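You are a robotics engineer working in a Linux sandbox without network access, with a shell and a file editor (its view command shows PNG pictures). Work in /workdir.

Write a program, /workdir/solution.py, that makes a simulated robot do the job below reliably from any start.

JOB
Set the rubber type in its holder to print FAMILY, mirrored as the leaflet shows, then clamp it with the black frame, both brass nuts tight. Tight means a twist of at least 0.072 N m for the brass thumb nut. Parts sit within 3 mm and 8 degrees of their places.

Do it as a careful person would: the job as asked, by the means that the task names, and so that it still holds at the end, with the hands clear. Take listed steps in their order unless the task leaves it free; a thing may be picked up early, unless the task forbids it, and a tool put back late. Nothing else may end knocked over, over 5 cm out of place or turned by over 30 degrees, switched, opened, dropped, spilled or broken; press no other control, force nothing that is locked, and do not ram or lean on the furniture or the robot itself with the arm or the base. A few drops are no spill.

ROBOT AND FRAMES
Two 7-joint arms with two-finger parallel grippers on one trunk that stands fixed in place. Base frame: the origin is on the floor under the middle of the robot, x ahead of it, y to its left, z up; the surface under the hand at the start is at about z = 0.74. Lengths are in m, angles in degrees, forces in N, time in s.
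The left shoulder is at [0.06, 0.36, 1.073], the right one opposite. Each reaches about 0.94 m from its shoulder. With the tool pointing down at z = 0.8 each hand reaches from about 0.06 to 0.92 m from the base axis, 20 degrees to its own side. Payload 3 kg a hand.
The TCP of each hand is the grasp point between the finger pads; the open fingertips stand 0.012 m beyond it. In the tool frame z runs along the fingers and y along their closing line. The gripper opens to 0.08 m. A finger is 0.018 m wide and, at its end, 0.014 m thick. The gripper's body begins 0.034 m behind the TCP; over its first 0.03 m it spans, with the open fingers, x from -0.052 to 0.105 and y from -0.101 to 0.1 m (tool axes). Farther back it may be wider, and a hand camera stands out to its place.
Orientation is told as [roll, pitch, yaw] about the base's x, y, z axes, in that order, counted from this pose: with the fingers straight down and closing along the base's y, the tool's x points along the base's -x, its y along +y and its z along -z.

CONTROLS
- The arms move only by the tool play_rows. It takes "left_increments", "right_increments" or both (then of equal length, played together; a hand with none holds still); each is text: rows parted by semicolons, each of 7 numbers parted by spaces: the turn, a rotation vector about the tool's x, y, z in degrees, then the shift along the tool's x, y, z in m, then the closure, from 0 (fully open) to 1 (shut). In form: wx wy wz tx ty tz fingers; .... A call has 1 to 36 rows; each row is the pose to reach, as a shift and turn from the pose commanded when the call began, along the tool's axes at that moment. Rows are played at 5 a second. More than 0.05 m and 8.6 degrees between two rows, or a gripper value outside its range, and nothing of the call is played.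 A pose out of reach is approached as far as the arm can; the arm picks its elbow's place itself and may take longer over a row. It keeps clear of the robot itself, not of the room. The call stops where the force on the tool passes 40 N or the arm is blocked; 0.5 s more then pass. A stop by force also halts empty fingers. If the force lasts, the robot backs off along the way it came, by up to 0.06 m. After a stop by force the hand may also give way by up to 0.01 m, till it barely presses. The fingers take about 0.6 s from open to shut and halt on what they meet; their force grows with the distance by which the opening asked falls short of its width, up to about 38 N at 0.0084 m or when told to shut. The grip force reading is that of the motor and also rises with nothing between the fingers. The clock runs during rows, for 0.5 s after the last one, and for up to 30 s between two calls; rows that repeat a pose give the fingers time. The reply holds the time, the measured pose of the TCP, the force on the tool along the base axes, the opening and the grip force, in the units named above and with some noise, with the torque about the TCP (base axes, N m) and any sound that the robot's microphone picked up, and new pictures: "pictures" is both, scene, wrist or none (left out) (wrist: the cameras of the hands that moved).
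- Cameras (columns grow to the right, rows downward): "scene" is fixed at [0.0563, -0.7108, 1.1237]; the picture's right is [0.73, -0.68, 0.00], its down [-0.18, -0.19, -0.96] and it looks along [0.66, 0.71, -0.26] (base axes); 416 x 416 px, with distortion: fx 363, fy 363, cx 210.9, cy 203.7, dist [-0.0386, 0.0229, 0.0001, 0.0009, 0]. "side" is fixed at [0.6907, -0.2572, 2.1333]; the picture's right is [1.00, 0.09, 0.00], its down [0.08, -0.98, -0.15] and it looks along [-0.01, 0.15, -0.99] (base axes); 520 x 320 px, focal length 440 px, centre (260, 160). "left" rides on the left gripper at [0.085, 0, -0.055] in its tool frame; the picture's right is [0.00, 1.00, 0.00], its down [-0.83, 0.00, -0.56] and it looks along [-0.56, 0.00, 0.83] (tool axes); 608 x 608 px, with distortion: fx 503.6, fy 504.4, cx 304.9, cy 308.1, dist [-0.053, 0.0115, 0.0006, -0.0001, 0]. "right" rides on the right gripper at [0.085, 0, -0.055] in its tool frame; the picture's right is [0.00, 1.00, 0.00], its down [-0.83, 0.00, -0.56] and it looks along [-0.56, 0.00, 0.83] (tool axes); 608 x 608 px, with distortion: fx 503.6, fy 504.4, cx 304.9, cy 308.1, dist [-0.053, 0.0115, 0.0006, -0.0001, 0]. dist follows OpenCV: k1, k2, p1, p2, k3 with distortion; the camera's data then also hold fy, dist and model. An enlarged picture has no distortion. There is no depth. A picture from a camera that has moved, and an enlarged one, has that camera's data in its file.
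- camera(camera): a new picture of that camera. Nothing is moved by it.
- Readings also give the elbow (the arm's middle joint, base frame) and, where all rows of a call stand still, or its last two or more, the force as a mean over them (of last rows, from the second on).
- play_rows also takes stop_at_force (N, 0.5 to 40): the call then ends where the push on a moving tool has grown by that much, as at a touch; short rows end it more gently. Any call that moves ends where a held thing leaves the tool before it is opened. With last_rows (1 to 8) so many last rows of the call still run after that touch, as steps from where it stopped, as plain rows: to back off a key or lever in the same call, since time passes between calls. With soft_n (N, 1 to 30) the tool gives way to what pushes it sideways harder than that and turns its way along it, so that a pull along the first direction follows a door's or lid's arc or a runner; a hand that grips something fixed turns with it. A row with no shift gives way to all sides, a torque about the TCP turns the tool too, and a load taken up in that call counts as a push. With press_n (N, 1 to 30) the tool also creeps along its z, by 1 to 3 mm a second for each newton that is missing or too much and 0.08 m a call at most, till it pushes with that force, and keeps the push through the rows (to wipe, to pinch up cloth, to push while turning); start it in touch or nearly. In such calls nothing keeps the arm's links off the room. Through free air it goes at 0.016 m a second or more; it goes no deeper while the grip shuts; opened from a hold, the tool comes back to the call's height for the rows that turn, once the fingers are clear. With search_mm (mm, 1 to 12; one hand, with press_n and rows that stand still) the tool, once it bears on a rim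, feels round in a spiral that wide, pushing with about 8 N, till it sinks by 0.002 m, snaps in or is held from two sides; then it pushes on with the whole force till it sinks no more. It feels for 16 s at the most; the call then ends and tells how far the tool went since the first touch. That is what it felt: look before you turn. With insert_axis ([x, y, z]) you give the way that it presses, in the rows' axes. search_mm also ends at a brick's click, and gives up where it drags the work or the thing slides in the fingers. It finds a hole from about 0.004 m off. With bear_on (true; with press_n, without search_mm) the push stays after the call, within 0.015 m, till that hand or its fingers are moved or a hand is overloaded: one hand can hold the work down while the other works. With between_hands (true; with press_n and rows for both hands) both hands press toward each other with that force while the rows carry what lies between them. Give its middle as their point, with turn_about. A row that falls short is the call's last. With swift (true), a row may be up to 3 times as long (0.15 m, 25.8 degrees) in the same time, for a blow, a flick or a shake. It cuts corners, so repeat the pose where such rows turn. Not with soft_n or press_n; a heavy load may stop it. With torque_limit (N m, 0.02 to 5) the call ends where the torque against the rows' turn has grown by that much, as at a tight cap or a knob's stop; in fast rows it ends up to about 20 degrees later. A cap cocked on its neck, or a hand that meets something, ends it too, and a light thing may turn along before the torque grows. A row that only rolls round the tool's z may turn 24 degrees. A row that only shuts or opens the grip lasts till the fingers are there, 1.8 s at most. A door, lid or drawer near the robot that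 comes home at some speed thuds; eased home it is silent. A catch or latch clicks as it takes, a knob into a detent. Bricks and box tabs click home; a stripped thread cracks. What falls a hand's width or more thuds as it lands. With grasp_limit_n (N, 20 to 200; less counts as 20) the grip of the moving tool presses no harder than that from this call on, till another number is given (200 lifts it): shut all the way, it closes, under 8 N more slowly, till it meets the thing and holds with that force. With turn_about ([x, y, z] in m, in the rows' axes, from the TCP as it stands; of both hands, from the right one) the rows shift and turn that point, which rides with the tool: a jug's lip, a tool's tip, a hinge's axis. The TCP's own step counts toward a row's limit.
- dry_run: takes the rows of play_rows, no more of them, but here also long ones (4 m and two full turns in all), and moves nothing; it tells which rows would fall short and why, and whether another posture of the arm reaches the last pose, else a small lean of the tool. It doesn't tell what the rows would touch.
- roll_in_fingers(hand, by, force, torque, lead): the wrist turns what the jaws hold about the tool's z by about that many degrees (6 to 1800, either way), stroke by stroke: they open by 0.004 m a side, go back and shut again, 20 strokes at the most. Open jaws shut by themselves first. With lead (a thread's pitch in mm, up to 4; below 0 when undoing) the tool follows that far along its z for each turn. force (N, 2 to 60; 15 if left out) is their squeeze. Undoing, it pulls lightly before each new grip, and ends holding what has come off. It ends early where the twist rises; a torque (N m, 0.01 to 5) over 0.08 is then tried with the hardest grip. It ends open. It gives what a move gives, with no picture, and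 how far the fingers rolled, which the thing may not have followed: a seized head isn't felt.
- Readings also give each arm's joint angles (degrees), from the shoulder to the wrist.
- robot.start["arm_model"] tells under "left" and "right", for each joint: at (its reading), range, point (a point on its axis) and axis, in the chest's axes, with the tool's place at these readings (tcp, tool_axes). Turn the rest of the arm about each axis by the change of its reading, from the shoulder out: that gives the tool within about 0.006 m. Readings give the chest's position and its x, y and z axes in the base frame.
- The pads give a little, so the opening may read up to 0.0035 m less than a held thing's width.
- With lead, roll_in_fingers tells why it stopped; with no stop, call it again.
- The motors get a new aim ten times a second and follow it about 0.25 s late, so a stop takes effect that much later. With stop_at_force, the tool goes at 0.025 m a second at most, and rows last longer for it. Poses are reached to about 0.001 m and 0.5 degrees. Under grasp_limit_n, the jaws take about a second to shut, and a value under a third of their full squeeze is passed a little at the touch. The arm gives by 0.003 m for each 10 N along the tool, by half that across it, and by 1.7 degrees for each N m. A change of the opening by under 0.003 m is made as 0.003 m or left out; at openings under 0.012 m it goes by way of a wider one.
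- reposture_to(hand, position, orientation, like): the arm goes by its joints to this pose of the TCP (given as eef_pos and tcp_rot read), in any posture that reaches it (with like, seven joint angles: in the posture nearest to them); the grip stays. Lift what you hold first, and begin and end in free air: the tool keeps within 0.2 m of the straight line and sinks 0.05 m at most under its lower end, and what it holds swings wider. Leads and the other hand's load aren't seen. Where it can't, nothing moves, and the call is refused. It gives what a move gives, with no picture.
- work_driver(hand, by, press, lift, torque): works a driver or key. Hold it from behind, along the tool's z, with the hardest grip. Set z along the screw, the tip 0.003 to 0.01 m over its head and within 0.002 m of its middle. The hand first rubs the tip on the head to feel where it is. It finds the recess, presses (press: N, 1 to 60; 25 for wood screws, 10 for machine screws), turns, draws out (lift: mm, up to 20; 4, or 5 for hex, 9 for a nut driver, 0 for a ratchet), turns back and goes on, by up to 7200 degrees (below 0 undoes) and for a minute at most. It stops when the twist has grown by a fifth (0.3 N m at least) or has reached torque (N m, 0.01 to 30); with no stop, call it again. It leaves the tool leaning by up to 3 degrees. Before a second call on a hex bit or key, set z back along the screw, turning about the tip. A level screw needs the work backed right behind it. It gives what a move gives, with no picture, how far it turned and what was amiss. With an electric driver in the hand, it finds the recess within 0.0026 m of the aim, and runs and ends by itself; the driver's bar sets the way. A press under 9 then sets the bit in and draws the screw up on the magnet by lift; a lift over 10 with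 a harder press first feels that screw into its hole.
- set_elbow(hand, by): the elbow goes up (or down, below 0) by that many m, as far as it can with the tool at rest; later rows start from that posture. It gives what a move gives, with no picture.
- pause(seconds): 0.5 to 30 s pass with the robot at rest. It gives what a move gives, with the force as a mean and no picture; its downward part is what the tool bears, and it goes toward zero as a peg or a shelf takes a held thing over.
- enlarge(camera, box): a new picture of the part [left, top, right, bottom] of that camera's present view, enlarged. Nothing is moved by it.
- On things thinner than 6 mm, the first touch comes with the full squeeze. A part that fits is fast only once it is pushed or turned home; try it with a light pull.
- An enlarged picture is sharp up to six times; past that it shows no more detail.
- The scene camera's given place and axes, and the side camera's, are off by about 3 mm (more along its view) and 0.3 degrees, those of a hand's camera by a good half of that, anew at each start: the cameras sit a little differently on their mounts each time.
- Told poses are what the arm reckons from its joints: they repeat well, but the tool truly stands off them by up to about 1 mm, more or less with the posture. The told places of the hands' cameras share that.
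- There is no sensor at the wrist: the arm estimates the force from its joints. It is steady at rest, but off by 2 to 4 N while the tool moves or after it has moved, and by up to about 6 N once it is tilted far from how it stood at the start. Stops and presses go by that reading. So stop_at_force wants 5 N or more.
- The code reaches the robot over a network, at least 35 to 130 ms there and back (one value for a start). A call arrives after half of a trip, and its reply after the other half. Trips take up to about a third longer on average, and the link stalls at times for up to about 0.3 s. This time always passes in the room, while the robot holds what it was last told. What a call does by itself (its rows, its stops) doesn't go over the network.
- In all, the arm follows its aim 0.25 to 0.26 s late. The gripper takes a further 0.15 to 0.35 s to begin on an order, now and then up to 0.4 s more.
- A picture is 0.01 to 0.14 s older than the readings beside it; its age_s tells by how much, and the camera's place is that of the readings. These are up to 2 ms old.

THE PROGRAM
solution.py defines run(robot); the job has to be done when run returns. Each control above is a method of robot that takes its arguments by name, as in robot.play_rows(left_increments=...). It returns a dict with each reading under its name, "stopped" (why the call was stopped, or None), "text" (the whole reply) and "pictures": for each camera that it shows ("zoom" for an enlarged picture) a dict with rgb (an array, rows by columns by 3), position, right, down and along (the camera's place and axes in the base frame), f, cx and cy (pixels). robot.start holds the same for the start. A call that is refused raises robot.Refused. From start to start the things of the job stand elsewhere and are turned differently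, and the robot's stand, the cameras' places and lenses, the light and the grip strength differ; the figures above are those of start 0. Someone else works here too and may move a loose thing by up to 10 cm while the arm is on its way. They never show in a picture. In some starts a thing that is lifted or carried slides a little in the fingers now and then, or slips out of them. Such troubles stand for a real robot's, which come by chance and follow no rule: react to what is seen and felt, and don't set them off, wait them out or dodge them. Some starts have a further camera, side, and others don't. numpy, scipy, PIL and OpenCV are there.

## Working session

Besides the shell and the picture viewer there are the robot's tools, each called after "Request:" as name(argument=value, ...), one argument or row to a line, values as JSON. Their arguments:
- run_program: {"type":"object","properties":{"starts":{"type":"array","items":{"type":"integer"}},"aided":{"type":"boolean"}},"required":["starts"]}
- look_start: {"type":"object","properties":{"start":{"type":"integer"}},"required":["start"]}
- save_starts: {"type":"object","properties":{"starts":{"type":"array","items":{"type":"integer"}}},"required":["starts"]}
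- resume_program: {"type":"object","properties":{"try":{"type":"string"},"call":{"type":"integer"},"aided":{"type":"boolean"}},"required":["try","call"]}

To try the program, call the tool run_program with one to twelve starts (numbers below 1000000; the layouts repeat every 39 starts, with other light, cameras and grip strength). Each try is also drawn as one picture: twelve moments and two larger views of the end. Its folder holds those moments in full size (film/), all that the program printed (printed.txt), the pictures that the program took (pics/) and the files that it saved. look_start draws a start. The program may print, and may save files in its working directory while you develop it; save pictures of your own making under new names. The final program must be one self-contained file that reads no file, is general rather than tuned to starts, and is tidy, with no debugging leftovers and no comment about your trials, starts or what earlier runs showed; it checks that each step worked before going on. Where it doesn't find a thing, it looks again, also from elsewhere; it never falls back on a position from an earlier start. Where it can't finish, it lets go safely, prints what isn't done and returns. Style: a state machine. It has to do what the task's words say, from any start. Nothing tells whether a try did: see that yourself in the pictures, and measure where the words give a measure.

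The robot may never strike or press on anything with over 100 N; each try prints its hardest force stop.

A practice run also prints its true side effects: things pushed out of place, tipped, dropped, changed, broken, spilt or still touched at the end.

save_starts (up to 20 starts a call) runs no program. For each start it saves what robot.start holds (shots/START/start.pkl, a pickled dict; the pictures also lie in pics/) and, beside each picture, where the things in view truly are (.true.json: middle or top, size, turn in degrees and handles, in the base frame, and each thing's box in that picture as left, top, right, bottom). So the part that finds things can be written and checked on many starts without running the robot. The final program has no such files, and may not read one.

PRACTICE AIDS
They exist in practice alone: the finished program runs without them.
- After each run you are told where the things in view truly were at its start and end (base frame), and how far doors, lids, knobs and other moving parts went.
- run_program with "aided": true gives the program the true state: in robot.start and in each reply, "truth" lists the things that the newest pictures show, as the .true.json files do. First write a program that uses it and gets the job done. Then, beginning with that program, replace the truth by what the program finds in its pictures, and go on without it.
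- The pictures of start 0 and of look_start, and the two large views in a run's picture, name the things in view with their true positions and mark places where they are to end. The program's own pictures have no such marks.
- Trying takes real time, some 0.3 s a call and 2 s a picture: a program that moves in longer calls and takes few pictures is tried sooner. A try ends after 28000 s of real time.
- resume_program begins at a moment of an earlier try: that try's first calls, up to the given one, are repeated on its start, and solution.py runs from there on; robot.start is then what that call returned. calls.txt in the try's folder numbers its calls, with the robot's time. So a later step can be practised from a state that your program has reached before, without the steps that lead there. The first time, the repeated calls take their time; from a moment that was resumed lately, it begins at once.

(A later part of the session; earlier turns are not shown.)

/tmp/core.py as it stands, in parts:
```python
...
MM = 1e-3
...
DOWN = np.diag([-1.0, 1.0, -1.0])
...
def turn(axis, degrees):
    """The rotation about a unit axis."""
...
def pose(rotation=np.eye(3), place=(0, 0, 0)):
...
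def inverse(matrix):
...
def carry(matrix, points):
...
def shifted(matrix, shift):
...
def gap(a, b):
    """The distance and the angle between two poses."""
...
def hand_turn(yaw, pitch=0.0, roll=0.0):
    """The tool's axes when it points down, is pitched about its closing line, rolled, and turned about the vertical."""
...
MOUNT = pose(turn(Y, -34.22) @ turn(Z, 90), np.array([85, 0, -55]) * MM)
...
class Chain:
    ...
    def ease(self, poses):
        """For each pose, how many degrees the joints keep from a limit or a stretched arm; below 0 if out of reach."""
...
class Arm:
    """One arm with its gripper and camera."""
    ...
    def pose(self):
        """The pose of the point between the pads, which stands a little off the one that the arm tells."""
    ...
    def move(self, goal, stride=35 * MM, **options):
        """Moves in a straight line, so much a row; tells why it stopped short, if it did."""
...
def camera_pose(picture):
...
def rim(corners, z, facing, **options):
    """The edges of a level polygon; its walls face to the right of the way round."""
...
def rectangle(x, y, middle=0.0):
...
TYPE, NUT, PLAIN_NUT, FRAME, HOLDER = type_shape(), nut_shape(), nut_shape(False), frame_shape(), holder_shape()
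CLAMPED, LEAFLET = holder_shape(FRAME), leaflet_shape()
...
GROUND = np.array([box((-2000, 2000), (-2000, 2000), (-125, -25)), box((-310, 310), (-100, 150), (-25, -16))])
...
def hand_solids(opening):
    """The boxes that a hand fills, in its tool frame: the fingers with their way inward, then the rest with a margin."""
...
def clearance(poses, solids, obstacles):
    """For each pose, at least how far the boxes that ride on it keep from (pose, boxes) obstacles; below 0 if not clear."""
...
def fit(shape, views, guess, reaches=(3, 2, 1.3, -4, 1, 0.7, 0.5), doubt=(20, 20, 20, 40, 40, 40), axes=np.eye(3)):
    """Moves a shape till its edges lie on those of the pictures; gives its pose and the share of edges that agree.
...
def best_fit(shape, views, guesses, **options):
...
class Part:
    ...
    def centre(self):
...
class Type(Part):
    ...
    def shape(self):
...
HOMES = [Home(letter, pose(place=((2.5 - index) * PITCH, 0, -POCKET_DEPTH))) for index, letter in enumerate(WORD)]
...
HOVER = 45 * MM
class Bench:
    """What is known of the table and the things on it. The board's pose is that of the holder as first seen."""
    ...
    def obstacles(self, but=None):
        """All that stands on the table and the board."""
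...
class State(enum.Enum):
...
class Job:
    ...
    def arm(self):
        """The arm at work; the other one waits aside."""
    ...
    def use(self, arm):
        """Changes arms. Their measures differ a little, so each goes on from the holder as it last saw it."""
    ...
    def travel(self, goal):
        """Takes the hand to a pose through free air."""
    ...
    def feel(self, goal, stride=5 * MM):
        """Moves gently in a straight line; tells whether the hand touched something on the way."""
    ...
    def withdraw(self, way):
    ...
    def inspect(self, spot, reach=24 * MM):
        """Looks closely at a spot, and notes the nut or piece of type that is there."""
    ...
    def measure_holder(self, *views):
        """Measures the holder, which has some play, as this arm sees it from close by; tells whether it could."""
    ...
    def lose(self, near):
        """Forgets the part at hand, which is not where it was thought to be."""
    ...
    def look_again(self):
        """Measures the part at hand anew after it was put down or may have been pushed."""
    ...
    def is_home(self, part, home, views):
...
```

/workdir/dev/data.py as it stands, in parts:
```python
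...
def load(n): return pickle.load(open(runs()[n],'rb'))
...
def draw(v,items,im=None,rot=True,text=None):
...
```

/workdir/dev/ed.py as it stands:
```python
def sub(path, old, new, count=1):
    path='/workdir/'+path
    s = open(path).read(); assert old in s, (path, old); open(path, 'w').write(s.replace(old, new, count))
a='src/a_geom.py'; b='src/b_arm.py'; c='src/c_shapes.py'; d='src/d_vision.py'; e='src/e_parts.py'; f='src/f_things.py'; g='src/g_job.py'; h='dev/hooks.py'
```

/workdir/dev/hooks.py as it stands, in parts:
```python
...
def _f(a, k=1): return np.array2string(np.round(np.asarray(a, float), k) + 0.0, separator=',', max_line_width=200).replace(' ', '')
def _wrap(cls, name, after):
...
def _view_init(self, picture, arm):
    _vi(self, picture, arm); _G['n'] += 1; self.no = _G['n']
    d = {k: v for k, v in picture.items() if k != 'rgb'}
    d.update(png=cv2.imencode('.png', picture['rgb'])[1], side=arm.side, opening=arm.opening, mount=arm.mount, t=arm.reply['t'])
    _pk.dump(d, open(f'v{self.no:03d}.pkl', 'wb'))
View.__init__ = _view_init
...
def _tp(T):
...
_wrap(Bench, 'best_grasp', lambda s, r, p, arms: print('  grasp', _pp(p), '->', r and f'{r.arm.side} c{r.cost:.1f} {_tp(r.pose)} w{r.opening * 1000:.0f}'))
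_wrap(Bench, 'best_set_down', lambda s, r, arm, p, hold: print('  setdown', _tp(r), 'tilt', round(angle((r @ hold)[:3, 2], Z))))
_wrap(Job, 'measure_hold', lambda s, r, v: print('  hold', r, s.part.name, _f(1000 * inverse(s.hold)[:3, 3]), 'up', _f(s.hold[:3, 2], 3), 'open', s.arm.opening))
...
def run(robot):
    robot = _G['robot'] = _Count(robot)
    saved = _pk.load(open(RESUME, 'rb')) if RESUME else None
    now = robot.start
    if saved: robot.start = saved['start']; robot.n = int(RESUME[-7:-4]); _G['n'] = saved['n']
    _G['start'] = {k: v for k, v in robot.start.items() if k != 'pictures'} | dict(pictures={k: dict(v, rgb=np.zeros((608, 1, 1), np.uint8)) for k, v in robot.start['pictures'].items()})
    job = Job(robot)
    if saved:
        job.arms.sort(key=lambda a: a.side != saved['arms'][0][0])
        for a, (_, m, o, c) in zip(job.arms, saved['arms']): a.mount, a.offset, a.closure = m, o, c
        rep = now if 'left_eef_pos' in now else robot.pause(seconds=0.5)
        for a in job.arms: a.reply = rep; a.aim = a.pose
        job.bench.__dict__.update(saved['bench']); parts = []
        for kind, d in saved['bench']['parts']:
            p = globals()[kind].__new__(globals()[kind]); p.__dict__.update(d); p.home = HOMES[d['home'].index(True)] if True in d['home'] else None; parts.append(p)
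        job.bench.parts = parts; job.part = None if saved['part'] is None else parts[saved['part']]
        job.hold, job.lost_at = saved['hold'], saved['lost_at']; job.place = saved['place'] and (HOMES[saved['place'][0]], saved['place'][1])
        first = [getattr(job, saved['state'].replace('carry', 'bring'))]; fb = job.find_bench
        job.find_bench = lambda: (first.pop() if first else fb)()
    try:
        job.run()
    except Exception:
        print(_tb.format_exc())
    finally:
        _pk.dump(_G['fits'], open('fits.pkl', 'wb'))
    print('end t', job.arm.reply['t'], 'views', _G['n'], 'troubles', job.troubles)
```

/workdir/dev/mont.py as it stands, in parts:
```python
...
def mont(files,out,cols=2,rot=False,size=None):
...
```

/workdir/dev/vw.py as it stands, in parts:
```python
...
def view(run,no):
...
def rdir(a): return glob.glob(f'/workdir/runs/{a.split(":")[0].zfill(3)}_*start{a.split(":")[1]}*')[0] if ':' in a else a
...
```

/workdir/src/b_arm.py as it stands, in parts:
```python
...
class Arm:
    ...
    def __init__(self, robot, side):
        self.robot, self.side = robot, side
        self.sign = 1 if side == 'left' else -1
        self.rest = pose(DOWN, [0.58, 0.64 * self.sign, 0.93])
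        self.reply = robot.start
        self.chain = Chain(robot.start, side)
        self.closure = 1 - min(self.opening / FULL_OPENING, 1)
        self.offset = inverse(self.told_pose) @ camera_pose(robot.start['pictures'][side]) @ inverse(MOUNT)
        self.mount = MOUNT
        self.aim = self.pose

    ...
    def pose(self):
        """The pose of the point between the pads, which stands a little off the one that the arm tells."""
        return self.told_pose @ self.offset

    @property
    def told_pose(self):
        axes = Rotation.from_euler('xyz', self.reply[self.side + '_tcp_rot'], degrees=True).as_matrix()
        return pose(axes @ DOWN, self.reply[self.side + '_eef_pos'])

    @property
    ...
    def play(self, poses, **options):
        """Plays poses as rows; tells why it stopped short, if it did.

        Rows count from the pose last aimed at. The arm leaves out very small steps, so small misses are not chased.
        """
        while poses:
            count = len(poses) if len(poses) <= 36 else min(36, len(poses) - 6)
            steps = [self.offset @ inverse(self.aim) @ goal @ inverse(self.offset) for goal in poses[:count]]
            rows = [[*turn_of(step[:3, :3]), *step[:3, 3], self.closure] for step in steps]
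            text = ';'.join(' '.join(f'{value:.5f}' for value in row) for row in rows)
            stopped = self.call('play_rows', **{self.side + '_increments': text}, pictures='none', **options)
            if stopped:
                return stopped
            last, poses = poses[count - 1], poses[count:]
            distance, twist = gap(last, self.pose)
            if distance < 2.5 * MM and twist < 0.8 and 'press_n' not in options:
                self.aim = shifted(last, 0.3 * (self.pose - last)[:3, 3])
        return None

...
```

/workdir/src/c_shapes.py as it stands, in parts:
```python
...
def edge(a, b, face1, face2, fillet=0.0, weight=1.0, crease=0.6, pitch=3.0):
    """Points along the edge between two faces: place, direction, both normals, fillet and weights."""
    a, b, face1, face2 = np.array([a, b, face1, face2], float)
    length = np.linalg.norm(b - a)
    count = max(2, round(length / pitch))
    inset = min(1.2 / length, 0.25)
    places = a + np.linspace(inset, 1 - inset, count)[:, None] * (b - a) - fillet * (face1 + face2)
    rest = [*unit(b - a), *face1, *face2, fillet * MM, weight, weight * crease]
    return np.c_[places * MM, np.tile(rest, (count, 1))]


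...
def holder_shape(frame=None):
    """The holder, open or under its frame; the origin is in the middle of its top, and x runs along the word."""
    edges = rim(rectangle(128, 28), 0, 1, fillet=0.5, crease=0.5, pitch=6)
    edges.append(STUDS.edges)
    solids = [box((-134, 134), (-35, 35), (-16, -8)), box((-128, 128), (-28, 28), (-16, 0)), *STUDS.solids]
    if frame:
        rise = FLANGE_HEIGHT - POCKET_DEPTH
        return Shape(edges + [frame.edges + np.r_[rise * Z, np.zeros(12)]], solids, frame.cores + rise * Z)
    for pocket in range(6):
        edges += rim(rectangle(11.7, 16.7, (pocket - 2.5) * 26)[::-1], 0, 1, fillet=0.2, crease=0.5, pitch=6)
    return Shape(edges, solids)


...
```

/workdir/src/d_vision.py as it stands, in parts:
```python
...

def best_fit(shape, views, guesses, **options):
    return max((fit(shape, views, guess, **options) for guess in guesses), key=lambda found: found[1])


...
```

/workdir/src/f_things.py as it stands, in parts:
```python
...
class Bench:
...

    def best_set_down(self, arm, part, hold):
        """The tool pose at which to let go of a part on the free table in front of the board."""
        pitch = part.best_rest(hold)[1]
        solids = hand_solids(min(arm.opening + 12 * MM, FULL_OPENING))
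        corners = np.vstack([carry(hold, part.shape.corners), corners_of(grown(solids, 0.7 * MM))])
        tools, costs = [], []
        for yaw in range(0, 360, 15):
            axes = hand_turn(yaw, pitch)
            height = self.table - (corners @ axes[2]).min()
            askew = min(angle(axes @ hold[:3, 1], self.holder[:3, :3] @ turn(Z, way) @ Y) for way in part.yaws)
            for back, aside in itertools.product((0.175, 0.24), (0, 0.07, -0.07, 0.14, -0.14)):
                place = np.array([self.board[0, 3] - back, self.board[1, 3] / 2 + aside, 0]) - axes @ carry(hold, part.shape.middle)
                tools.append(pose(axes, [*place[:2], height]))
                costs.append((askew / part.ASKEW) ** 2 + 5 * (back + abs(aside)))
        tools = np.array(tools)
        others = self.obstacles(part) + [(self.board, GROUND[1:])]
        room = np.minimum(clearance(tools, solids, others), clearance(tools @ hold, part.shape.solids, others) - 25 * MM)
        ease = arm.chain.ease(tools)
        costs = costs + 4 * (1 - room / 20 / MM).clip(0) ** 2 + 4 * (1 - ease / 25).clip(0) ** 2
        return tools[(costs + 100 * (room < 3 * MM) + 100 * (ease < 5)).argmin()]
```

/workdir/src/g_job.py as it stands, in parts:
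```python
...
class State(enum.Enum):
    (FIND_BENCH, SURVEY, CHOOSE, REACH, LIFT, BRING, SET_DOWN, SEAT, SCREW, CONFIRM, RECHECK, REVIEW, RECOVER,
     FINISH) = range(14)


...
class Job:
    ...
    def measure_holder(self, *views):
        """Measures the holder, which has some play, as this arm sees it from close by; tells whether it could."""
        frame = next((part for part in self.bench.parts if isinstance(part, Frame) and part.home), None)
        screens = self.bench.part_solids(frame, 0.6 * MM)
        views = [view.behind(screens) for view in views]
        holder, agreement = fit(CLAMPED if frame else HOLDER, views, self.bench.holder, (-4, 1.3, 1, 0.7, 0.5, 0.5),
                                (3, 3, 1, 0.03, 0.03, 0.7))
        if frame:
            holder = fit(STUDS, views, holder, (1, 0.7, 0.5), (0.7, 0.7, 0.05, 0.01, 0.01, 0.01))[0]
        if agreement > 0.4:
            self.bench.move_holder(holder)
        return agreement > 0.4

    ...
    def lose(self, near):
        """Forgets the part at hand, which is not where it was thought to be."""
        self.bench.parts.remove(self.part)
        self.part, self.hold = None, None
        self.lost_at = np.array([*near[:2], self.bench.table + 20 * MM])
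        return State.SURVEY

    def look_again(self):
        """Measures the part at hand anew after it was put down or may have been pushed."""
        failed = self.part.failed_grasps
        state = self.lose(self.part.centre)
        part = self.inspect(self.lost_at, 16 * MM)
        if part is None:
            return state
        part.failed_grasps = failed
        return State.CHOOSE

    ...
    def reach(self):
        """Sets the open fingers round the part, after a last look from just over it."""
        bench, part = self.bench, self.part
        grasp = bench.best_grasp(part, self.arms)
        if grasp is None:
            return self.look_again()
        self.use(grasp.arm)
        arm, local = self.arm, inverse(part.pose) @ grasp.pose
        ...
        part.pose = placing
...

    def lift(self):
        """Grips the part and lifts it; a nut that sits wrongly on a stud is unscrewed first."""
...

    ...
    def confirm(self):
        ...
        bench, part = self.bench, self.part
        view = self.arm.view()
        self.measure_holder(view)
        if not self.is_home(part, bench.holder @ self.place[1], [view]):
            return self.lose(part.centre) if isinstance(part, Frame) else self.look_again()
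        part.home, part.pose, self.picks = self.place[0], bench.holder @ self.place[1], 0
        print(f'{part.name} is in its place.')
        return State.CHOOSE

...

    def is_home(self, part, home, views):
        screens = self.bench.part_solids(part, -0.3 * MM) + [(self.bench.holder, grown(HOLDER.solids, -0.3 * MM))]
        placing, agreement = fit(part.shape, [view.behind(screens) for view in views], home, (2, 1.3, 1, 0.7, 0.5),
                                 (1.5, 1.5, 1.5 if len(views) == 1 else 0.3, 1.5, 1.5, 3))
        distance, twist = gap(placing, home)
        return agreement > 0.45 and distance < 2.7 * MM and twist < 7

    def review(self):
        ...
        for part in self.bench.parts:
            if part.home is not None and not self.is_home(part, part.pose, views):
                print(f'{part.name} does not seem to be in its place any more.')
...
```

```bash
cd /workdir/dev && cat > holdfit.py <<'E'
from vw import *
import collections
tot=collections.Counter()
for a in sys.argv[1:]:
    run=rdir(a); F=pickle.load(open(run+'/fits.pkl','rb')); out=[]
    for f in F:
        if f['name']!='HOLDER' or f['who']!='measure_holder' or f['q']<0.45: continue
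        no=f['views'][0]; v=view(run,no); v.screens=f['screens'][0]; R=[]
        for dx in ((0,0),(1,3),(-1,-3),(2,-1.5),(-2,1.5)):
            T,q=fit(HOLDER,[v],shifted(f['pose'],np.r_[dx,0]*MM),*f['a']); R.append([*T[:3,3]*1000,q])
        R=np.array(R); b=R[R[:,3].argmax()]; bad=(np.linalg.norm(R[:,:2]-b[:2],axis=1)>0.7).sum(); tot[bad]+=1
        out.append(f"{no}{v.side[0]}:{b[0]%100:.1f},{b[1]:.1f},{b[2]-760:.1f} q{b[3]:.2f}"+'!'*bad)
    print(a,' | '.join(out))
print(tot)
E
python holdfit.py 20:1 20:25 20:22 | tail -1
python - <<'E'
from ed import *
sub(c,"fillet * MM, weight, weight * crease]","fillet * MM, weight, crease]")
sub(c,'''        edges += rim(rectangle(11.7, 16.7, (pocket - 2.5) * 26)[::-1], 0, 1, fillet=0.2, crease=0.5, pitch=6)
''','''        walls = rectangle(11.7, 16.7, (pocket - 2.5) * 26)[::-1]
        edges += rim(walls, 0, 1, fillet=0.2, weight=0.6, crease=1, pitch=6) + rim(walls, -6, 1, weight=0, crease=0.6, pitch=6)
''')
sub(b,'''        self.offset = inverse(self.told_pose) @ camera_pose(robot.start['pictures'][side]) @ inverse(MOUNT)
''','''        self.offset = carry(camera_pose(robot.start['pictures'][side]), inverse(MOUNT)[:3, 3]) - self.reply[side + '_eef_pos']
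''')
sub(b,'''        """The pose of the point between the pads, which stands a little off the one that the arm tells."""
        return self.told_pose @ self.offset

    @property
    def told_pose(self):
        axes = Rotation.from_euler('xyz', self.reply[self.side + '_tcp_rot'], degrees=True).as_matrix()
        return pose(axes @ DOWN, self.reply[self.side + '_eef_pos'])
''','''        """The tool's pose, shifted so that it agrees with the told place of the hand's camera."""
        axes = Rotation.from_euler('xyz', self.reply[self.side + '_tcp_rot'], degrees=True).as_matrix()
        return pose(axes @ DOWN, self.reply[self.side + '_eef_pos'] + self.offset)
''')
sub(b,"steps = [self.offset @ inverse(self.aim) @ goal @ inverse(self.offset) for goal in poses[:count]]","steps = [inverse(self.aim) @ goal for goal in poses[:count]]")
sub(h,"    d = {k: v for k, v in picture.items() if k != 'rgb'}\n","    d = {k: v for k, v in picture.items() if k != 'rgb'}\n    if gap(self.tool, arm.pose)[0] > 0.6 * MM: print('   DRIFT', _f(1000 * (self.tool - arm.pose)[:3, 3]))\n")
sub(h,"a.mount, a.offset, a.closure = m, o, c","a.mount, a.closure = m, c")
E
python holdfit.py 20:1 20:25 20:22 20:3
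```

```text
Counter({np.int64(0): 16, np.int64(2): 13, np.int64(1): 6, np.int64(3): 4, np.int64(4): 2})
20:1 29l:16.2,29.7,4.1 q0.76! | 34l:15.9,29.7,4.3 q0.81! | 39l:15.5,29.1,4.2 q0.80! | 40l:15.4,29.1,4.1 q0.80! | 45l:15.7,29.0,3.9 q0.82! | 46l:16.1,29.1,4.0 q0.81! | 47l:16.4,29.1,4.2 q0.81 | 49r:14.6,31.5,4.9 q0.82 | 50r:14.4,31.8,5.4 q0.80 | 52r:14.4,31.2,5.5 q0.81! | 53r:14.7,30.5,5.4 q0.79
20:25 37l:15.9,29.5,4.1 q0.81!! | 38l:15.5,29.2,4.0 q0.81! | 39l:15.4,29.1,4.0 q0.85 | 41r:16.2,32.6,6.1 q0.90 | 42r:15.8,33.0,6.4 q0.88 | 44l:15.4,29.7,4.1 q0.82 | 45l:15.2,29.8,4.3 q0.82 | 46l:15.1,29.5,4.0 q0.84 | 52r:15.2,33.1,6.5 q0.90! | 53r:15.3,33.2,6.3 q0.88 | 60l:15.5,29.9,4.1 q0.83! | 61l:15.7,29.8,4.4 q0.86!! | 63r:15.3,33.2,6.5 q0.92 | 64r:15.4,33.4,6.6 q0.86 | 65r:15.6,34.0,6.7 q0.93!!! | 68r:16.0,33.8,6.7 q0.97!!
20:22 29l:16.3,-19.4,5.0 q0.83 | 30l:16.5,-19.5,5.0 q0.87 | 32r:14.9,-18.4,5.6 q0.89!! | 33r:14.6,-18.3,5.3 q0.81!! | 35l:16.8,-19.5,4.3 q0.83 | 36l:15.7,-19.0,5.4 q0.83 | 38r:13.4,-18.3,5.6 q0.85 | 39r:13.5,-19.3,5.7 q0.83 | 41l:16.0,-19.7,4.9 q0.80! | 42l:16.1,-19.5,5.1 q0.86!! | 44r:13.7,-18.7,5.6 q0.86 | 45r:13.6,-18.6,5.5 q0.91 | 48r:13.6,-18.5,5.9 q0.96!!! | 51r:13.8,-18.7,5.6 q0.94!!!
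20:3 29l:13.4,-119.0,3.6 q0.84! | 30l:13.3,-118.6,3.4 q0.86 | 32l:13.2,-118.7,3.7 q0.86 | 33l:13.1,-118.3,3.8 q0.86 | 48l:13.5,-119.4,4.4 q0.88 | 49l:14.3,-119.5,4.1 q0.83 | 55l:14.4,-119.6,4.3 q0.84! | 60l:13.4,-120.4,4.7 q0.86 | 61l:13.3,-120.3,4.5 q0.88! | 63l:13.2,-120.5,4.6 q0.84! | 64l:13.4,-120.5,4.6 q0.90!! | 66r:15.9,-122.0,5.9 q0.79 | 67r:16.1,-121.3,5.8 q0.90 | 68r:15.9,-120.8,5.9 q0.94!! | 71r:15.3,-121.0,5.9 q0.97!!!
Counter({np.int64(0): 29, np.int64(1): 15, np.int64(2): 8, np.int64(3): 4})
```

```bash
cd /workdir/dev && python - <<'E'
from ed import *
sub(g,'''        holder, agreement = fit(CLAMPED if frame else HOLDER, views, self.bench.holder, (-4, 1.3, 1, 0.7, 0.5, 0.5),
                                (3, 3, 1, 0.03, 0.03, 0.7))
''','''        guesses = [self.bench.holder @ pose(place=along * MM * X) for along in (0, -1.5, 1.5, -3, 3, -4.5, 4.5)]
        holder, agreement = best_fit(CLAMPED if frame else HOLDER, views, guesses, toll=3, reaches=(3, 1.3, 1, 0.7, 0.5, 0.5),
                                     doubt=(0.7, 3, 1, 0.03, 0.03, 0.7), axes=self.bench.holder[:3, :3])
''')
sub(d,'''def best_fit(shape, views, guesses, **options):
    return max((fit(shape, views, guess, **options) for guess in guesses), key=lambda found: found[1])
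''','''def best_fit(shape, views, guesses, toll=0.0, **options):
    """The best of the fits from several guesses; each pays a toll for every metre that it ends from the first guess."""
    fits = [fit(shape, views, guess, **options) for guess in guesses]
    return max(fits, key=lambda found: found[1] - toll * gap(found[0], guesses[0])[0], default=(None, 0.0))
''')
s=open('holdfit.py').read()
s=s.replace("T,q=fit(HOLDER,[v],shifted(f['pose'],np.r_[dx,0]*MM),*f['a'])","G=shifted(f['pose'],np.r_[dx,0]*MM); T,q=best_fit(HOLDER,[v],[G@pose(place=al*MM*X) for al in (0,-1.5,1.5,-3,3,-4.5,4.5,-6,6)],toll=3,reaches=(3,1.3,1,.7,.5,.5),doubt=(.7,3,1,.03,.03,.7),axes=G[:3,:3])")
open('holdfit.py','w').write(s)
E
time python holdfit.py 20:1 20:25 20:22 20:3
```

```text
20:1 29l:16.2,29.3,3.5 q0.79 | 34l:15.9,29.6,4.1 q0.81 | 39l:15.5,29.0,4.1 q0.80 | 40l:15.4,29.0,4.0 q0.81 | 45l:15.7,29.0,3.9 q0.82 | 46l:16.1,29.0,3.9 q0.82 | 47l:16.4,29.0,4.2 q0.82 | 49r:14.6,31.5,4.9 q0.82 | 50r:14.4,31.6,5.2 q0.82 | 52r:14.4,31.4,5.4 q0.83 | 53r:14.7,31.1,5.1 q0.81
20:25 37l:15.9,29.5,4.1 q0.82 | 38l:15.5,29.1,3.9 q0.81 | 39l:15.4,29.0,4.0 q0.85 | 41r:16.2,32.6,6.1 q0.90 | 42r:15.8,33.1,6.3 q0.88 | 44l:15.4,29.6,4.0 q0.83 | 45l:15.2,29.8,4.2 q0.82 | 46l:15.1,29.4,4.0 q0.84 | 52r:15.2,33.1,6.5 q0.90 | 53r:15.3,33.3,6.3 q0.88 | 60l:15.5,29.9,4.1 q0.83 | 61l:15.7,29.7,4.4 q0.86 | 63r:15.3,33.4,6.3 q0.92 | 64r:15.4,33.8,6.4 q0.87 | 65r:15.6,34.0,6.7 q0.93 | 68r:16.0,33.8,6.7 q0.97!
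20:22 29l:16.3,-19.5,4.8 q0.84 | 30l:16.5,-19.5,4.9 q0.87 | 32r:14.9,-18.3,5.6 q0.89 | 33r:14.6,-18.3,5.3 q0.81 | 35l:16.8,-19.5,4.3 q0.83 | 36l:15.7,-19.0,5.4 q0.83 | 38r:13.4,-18.2,5.5 q0.85 | 39r:13.5,-18.8,5.6 q0.83 | 41l:16.0,-19.8,5.0 q0.79 | 42l:16.1,-19.5,5.1 q0.86 | 44r:13.7,-18.5,5.5 q0.86 | 45r:13.6,-18.6,5.5 q0.91 | 48r:13.6,-18.6,5.9 q0.96 | 51r:13.8,-24.8,5.7 q0.95!!!!
20:3 29l:13.4,-119.1,3.4 q0.85 | 30l:13.3,-118.6,3.4 q0.87 | 32l:13.2,-118.7,3.7 q0.86 | 33l:13.1,-118.3,3.8 q0.86 | 48l:13.5,-119.4,4.4 q0.88 | 49l:14.3,-119.5,4.1 q0.83 | 55l:14.3,-119.6,4.3 q0.86 | 60l:13.4,-120.5,4.6 q0.86 | 61l:13.3,-120.4,4.5 q0.88 | 63l:13.2,-120.5,4.6 q0.85 | 64l:13.4,-120.5,4.6 q0.90 | 66r:15.9,-122.0,5.8 q0.79 | 67r:16.1,-121.3,5.8 q0.90 | 68r:15.9,-120.8,5.9 q0.95 | 71r:15.3,-121.0,5.9 q0.97!
Counter({np.int64(0): 53, np.int64(1): 2, np.int64(4): 1})
real	0m44.271s
user	0m44.359s
sys	0m0.264s
```

```bash
cd /workdir/dev && python - <<'E'
from ed import *
sub(g,'''        view = self.arm.view()
        self.measure_holder(view)
        if not self.is_home(part, bench.holder @ self.place[1], [view]):
            return self.lose(part.centre) if isinstance(part, Frame) else self.look_again()
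        part.home, part.pose, self.picks = self.place[0], bench.holder @ self.place[1], 0
''','''        part.home, part.pose = self.place[0], bench.holder @ self.place[1]
        view = self.arm.view()
        self.measure_holder(view)
        if not self.is_home(part, [view]):
            return self.look_again()
        self.picks = 0
''')
sub(g,"    def is_home(self, part, home, views):","    def is_home(self, part, views):")
sub(g,"for view in views], home, (2, 1.3","for view in views], part.pose, (2, 1.3")
sub(g,"distance, twist = gap(placing, home)","distance, twist = gap(placing, part.pose)")
sub(g,"not self.is_home(part, part.pose, views)","not self.is_home(part, views)")
sub(g,'''        failed = self.part.failed_grasps
        state = self.lose(self.part.centre)
        part = self.inspect(self.lost_at, 16 * MM)
''','''        old = self.part
        state = self.lose(old.centre)
        part = None if isinstance(old, Frame) else self.inspect(self.lost_at, 16 * MM)
''')
sub(g,"        part.failed_grasps = failed\n","        part.failed_grasps = old.failed_grasps\n")
sub(g,"        self.lost_at = np.array([*near[:2], self.bench.table + 20 * MM])","        self.lost_at = np.array([*near[:2], np.clip(near[2], self.bench.table + 15 * MM, self.bench.table + 35 * MM)])")
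E
cat > st.py <<'E'
from vw import *
def state(a,n):
    S=pickle.load(open(f'{rdir(a)}/s{n:03d}.pkl','rb')); B=Bench(); B.__dict__.update(S['bench']); parts=[]
    for kind,d in S['bench']['parts']:
        p=getattr(core,kind)(*([None,None] if kind=='Type' else [None])); p.__dict__.update(d); p.home=HOMES[d['home'].index(True)] if True in d['home'] else None; parts.append(p)
    B.parts=parts; arms=[Arm(types.SimpleNamespace(start=S['start']),x[0]) for x in S['arms']]
    return S,B,arms
E
python - <<'E'
from st import *
S,B,arms=state('20:1',212)
print(B.leaflet[:3,3], B.board[:3,3])
for p in B.parts: print(p.name,p.centre.round(4),p.pose[:3,2].round(2),p.pose[:3,1].round(2))
v=view(rdir('20:1'),64); w=view(rdir('20:1'),65)
import re
mont([draw(x,[(p.shape,p.pose,(0,255,0)) for p in B.parts]+[(LEAFLET,B.leaflet,(255,0,0))]) for x in (v,view(rdir('20:1'),4))],'/tmp/m.png',2)
E
```

```text
[0.8180891  0.03263112 0.74047437] [0.61405451 0.03177706 0.76538871]
frame [0.721  0.0295 0.7531] [-0.  0.  1.] [-1. -0. -0.]
M [0.6164 0.0161 0.7739] [-0.  0.  1.] [1. 0. 0.]
A [ 0.6164 -0.0099  0.7739] [-0.  0.  1.] [1. 0. 0.]
nut [ 0.6797 -0.206   0.7548] [-0. -0.  1.] [-0.05  1.    0.  ]
nut [0.7938 0.1796 0.7428] [-0.  0.  1.] [ 0.18  0.98 -0.  ]
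L [0.5837 0.2596 0.7649] [-0. -0.  1.] [ 0.71 -0.71  0.  ]
F [ 0.6165 -0.0359  0.7739] [-0.  0.  1.] [1. 0. 0.]
None [0.8018 0.0807 0.7513] [ 0.96  0.28 -0.  ] [ 0.28 -0.96 -0.  ]
None [0.7989 0.1189 0.7513] [ 0.95 -0.32 -0.  ] [-0.32 -0.95  0.  ]
```

View /tmp/m.png

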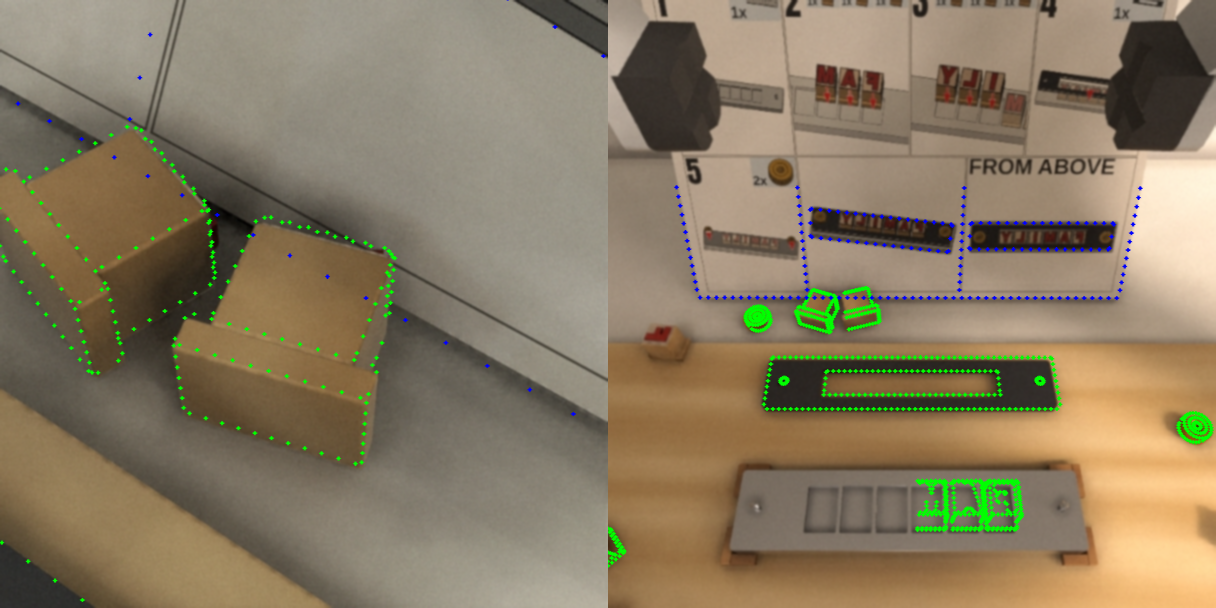

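```bash
cd /workdir/dev && python - <<'E'
from ed import *
sub(f,'''    def best_set_down(self''','''    def best_drag(self, part, arms):
        """For a part that is hemmed in: an arm, its pose with the shut fingertips on the part, and the way to more room."""
        others = self.obstacles(part)
        ways = [35 * MM * turn(Z, yaw) @ X for yaw in range(0, 360, 10)]
        gains = []
        for way in ways:
            poses = np.array([shifted(part.pose, share * way) for share in (0, 0.15, 0.3, 0.6, 1)])
            rooms = np.array([clearance(poses, part.shape.solids, [other]) for other in others + [(self.board, GROUND[1:])]])
            squeeze = (rooms[:, :1].clip(None, 0) - rooms).max()
            gains.append(rooms[:-1, -1].clip(None, 25 * MM).sum() - 20 * squeeze)
        way = ways[np.argmax(gains)]
        top = np.array([*part.centre[:2] - way[:2] / 8, carry(part.pose, part.shape.corners)[:, 2].max()])
        turns = [hand_turn(yaw, pitch) for pitch in (0, -15, 15) for yaw in range(0, 360, 15)]
        tools = np.array([pose(axes, top - 12 * MM * axes[:, 2]) for axes in turns])
        room = np.min([clearance([shifted(tool, shift) for tool in tools], hand_solids(0), others) for shift in (0, way)], 0)
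        for arm in arms:
            good = (room > 2 * MM) & (arm.chain.ease(tools) > 15)
            if good.any():
                return arm, tools[np.argmax(good + room.clip(0, 6 * MM))], way
        return None

    def best_set_down(self''')
sub(g,"CHOOSE, REACH, LIFT,","CHOOSE, REACH, DRAG, LIFT,")
sub(g,"range(14)\n","range(15)\n")
sub(g,'''        if grasp is None:
            return self.look_again()
''','''        if grasp is None:
            return State.DRAG
''')
sub(g,'''    def lift(self):''','''    def drag(self):
        """Slides a part that is hemmed in to where there is more room, with the fingertips on its top."""
        plan = None if self.part.threaded else self.bench.best_drag(self.part, self.arms)
        if plan:
            arm, tool, way = plan
            self.use(arm)
            arm.closure = 1.0
            self.travel(shifted(tool, HOVER * Z))
            if self.feel(shifted(tool, 10 * MM * Z)) or self.feel(shifted(tool, -6 * MM * Z), 2 * MM):
                arm.move(shifted(arm.pose, way), 3 * MM, press_n=6)
                self.part.pose = shifted(self.part.pose, way / 2)
            self.withdraw(Z)
        return self.look_again(24 * MM)

    def lift(self):''')
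sub(g,"    def look_again(self):","    def look_again(self, reach=16 * MM):")
sub(g,"self.inspect(self.lost_at, 16 * MM)","self.inspect(self.lost_at, reach)")
sub(h,"_wrap(Bench, 'best_set_down'","_wrap(Bench, 'best_drag', lambda s, r, p, arms: print('  grasp drag', r and (r[0].side, _tp(r[1]), _f(r[2] * 1000))))\n_wrap(Bench, 'best_set_down'")
sub(h,"p = globals()[kind].__new__(globals()[kind]); ","p = globals()[kind](*([None, None] if kind == 'Type' else [None])); ")
E
python - <<'E'
from st import *
S,B,arms=state('20:1',212)
for p in B.parts[-2:]:
    r=B.best_drag(p,arms); print(r and (r[0].side,r[1].round(3),r[2]))
E
cd ..; grep -n "^== \(reach\|choose\)" runs/020_start1/printed.txt | sed -n '9,16p'
```

```text
('left', array([[-0.933,  0.259,  0.25 ,  0.801],
       [ 0.25 ,  0.966, -0.067,  0.085],
       [-0.259,  0.   , -0.966,  0.774],
       [ 0.   ,  0.   ,  0.   ,  1.   ]]), array([-0.0175    , -0.03031089,  0.        ]))
('left', array([[-0.933, -0.259,  0.25 ,  0.797],
       [-0.25 ,  0.966,  0.067,  0.114],
       [-0.259,  0.   , -0.966,  0.774],
       [ 0.   ,  0.   ,  0.   ,  1.   ]]), array([-0.01197071,  0.03288924,  0.        ]))
164:== choose t370 call158 cpu66
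165:== reach t370 call158 cpu66
184:== choose t403 call174 cpu68
185:== reach t403 call174 cpu68
207:== choose t436 call191 cpu69
208:== reach t436 call191 cpu69
214:== choose t449 call196 cpu73
215:== reach t449 call196 cpu73
```

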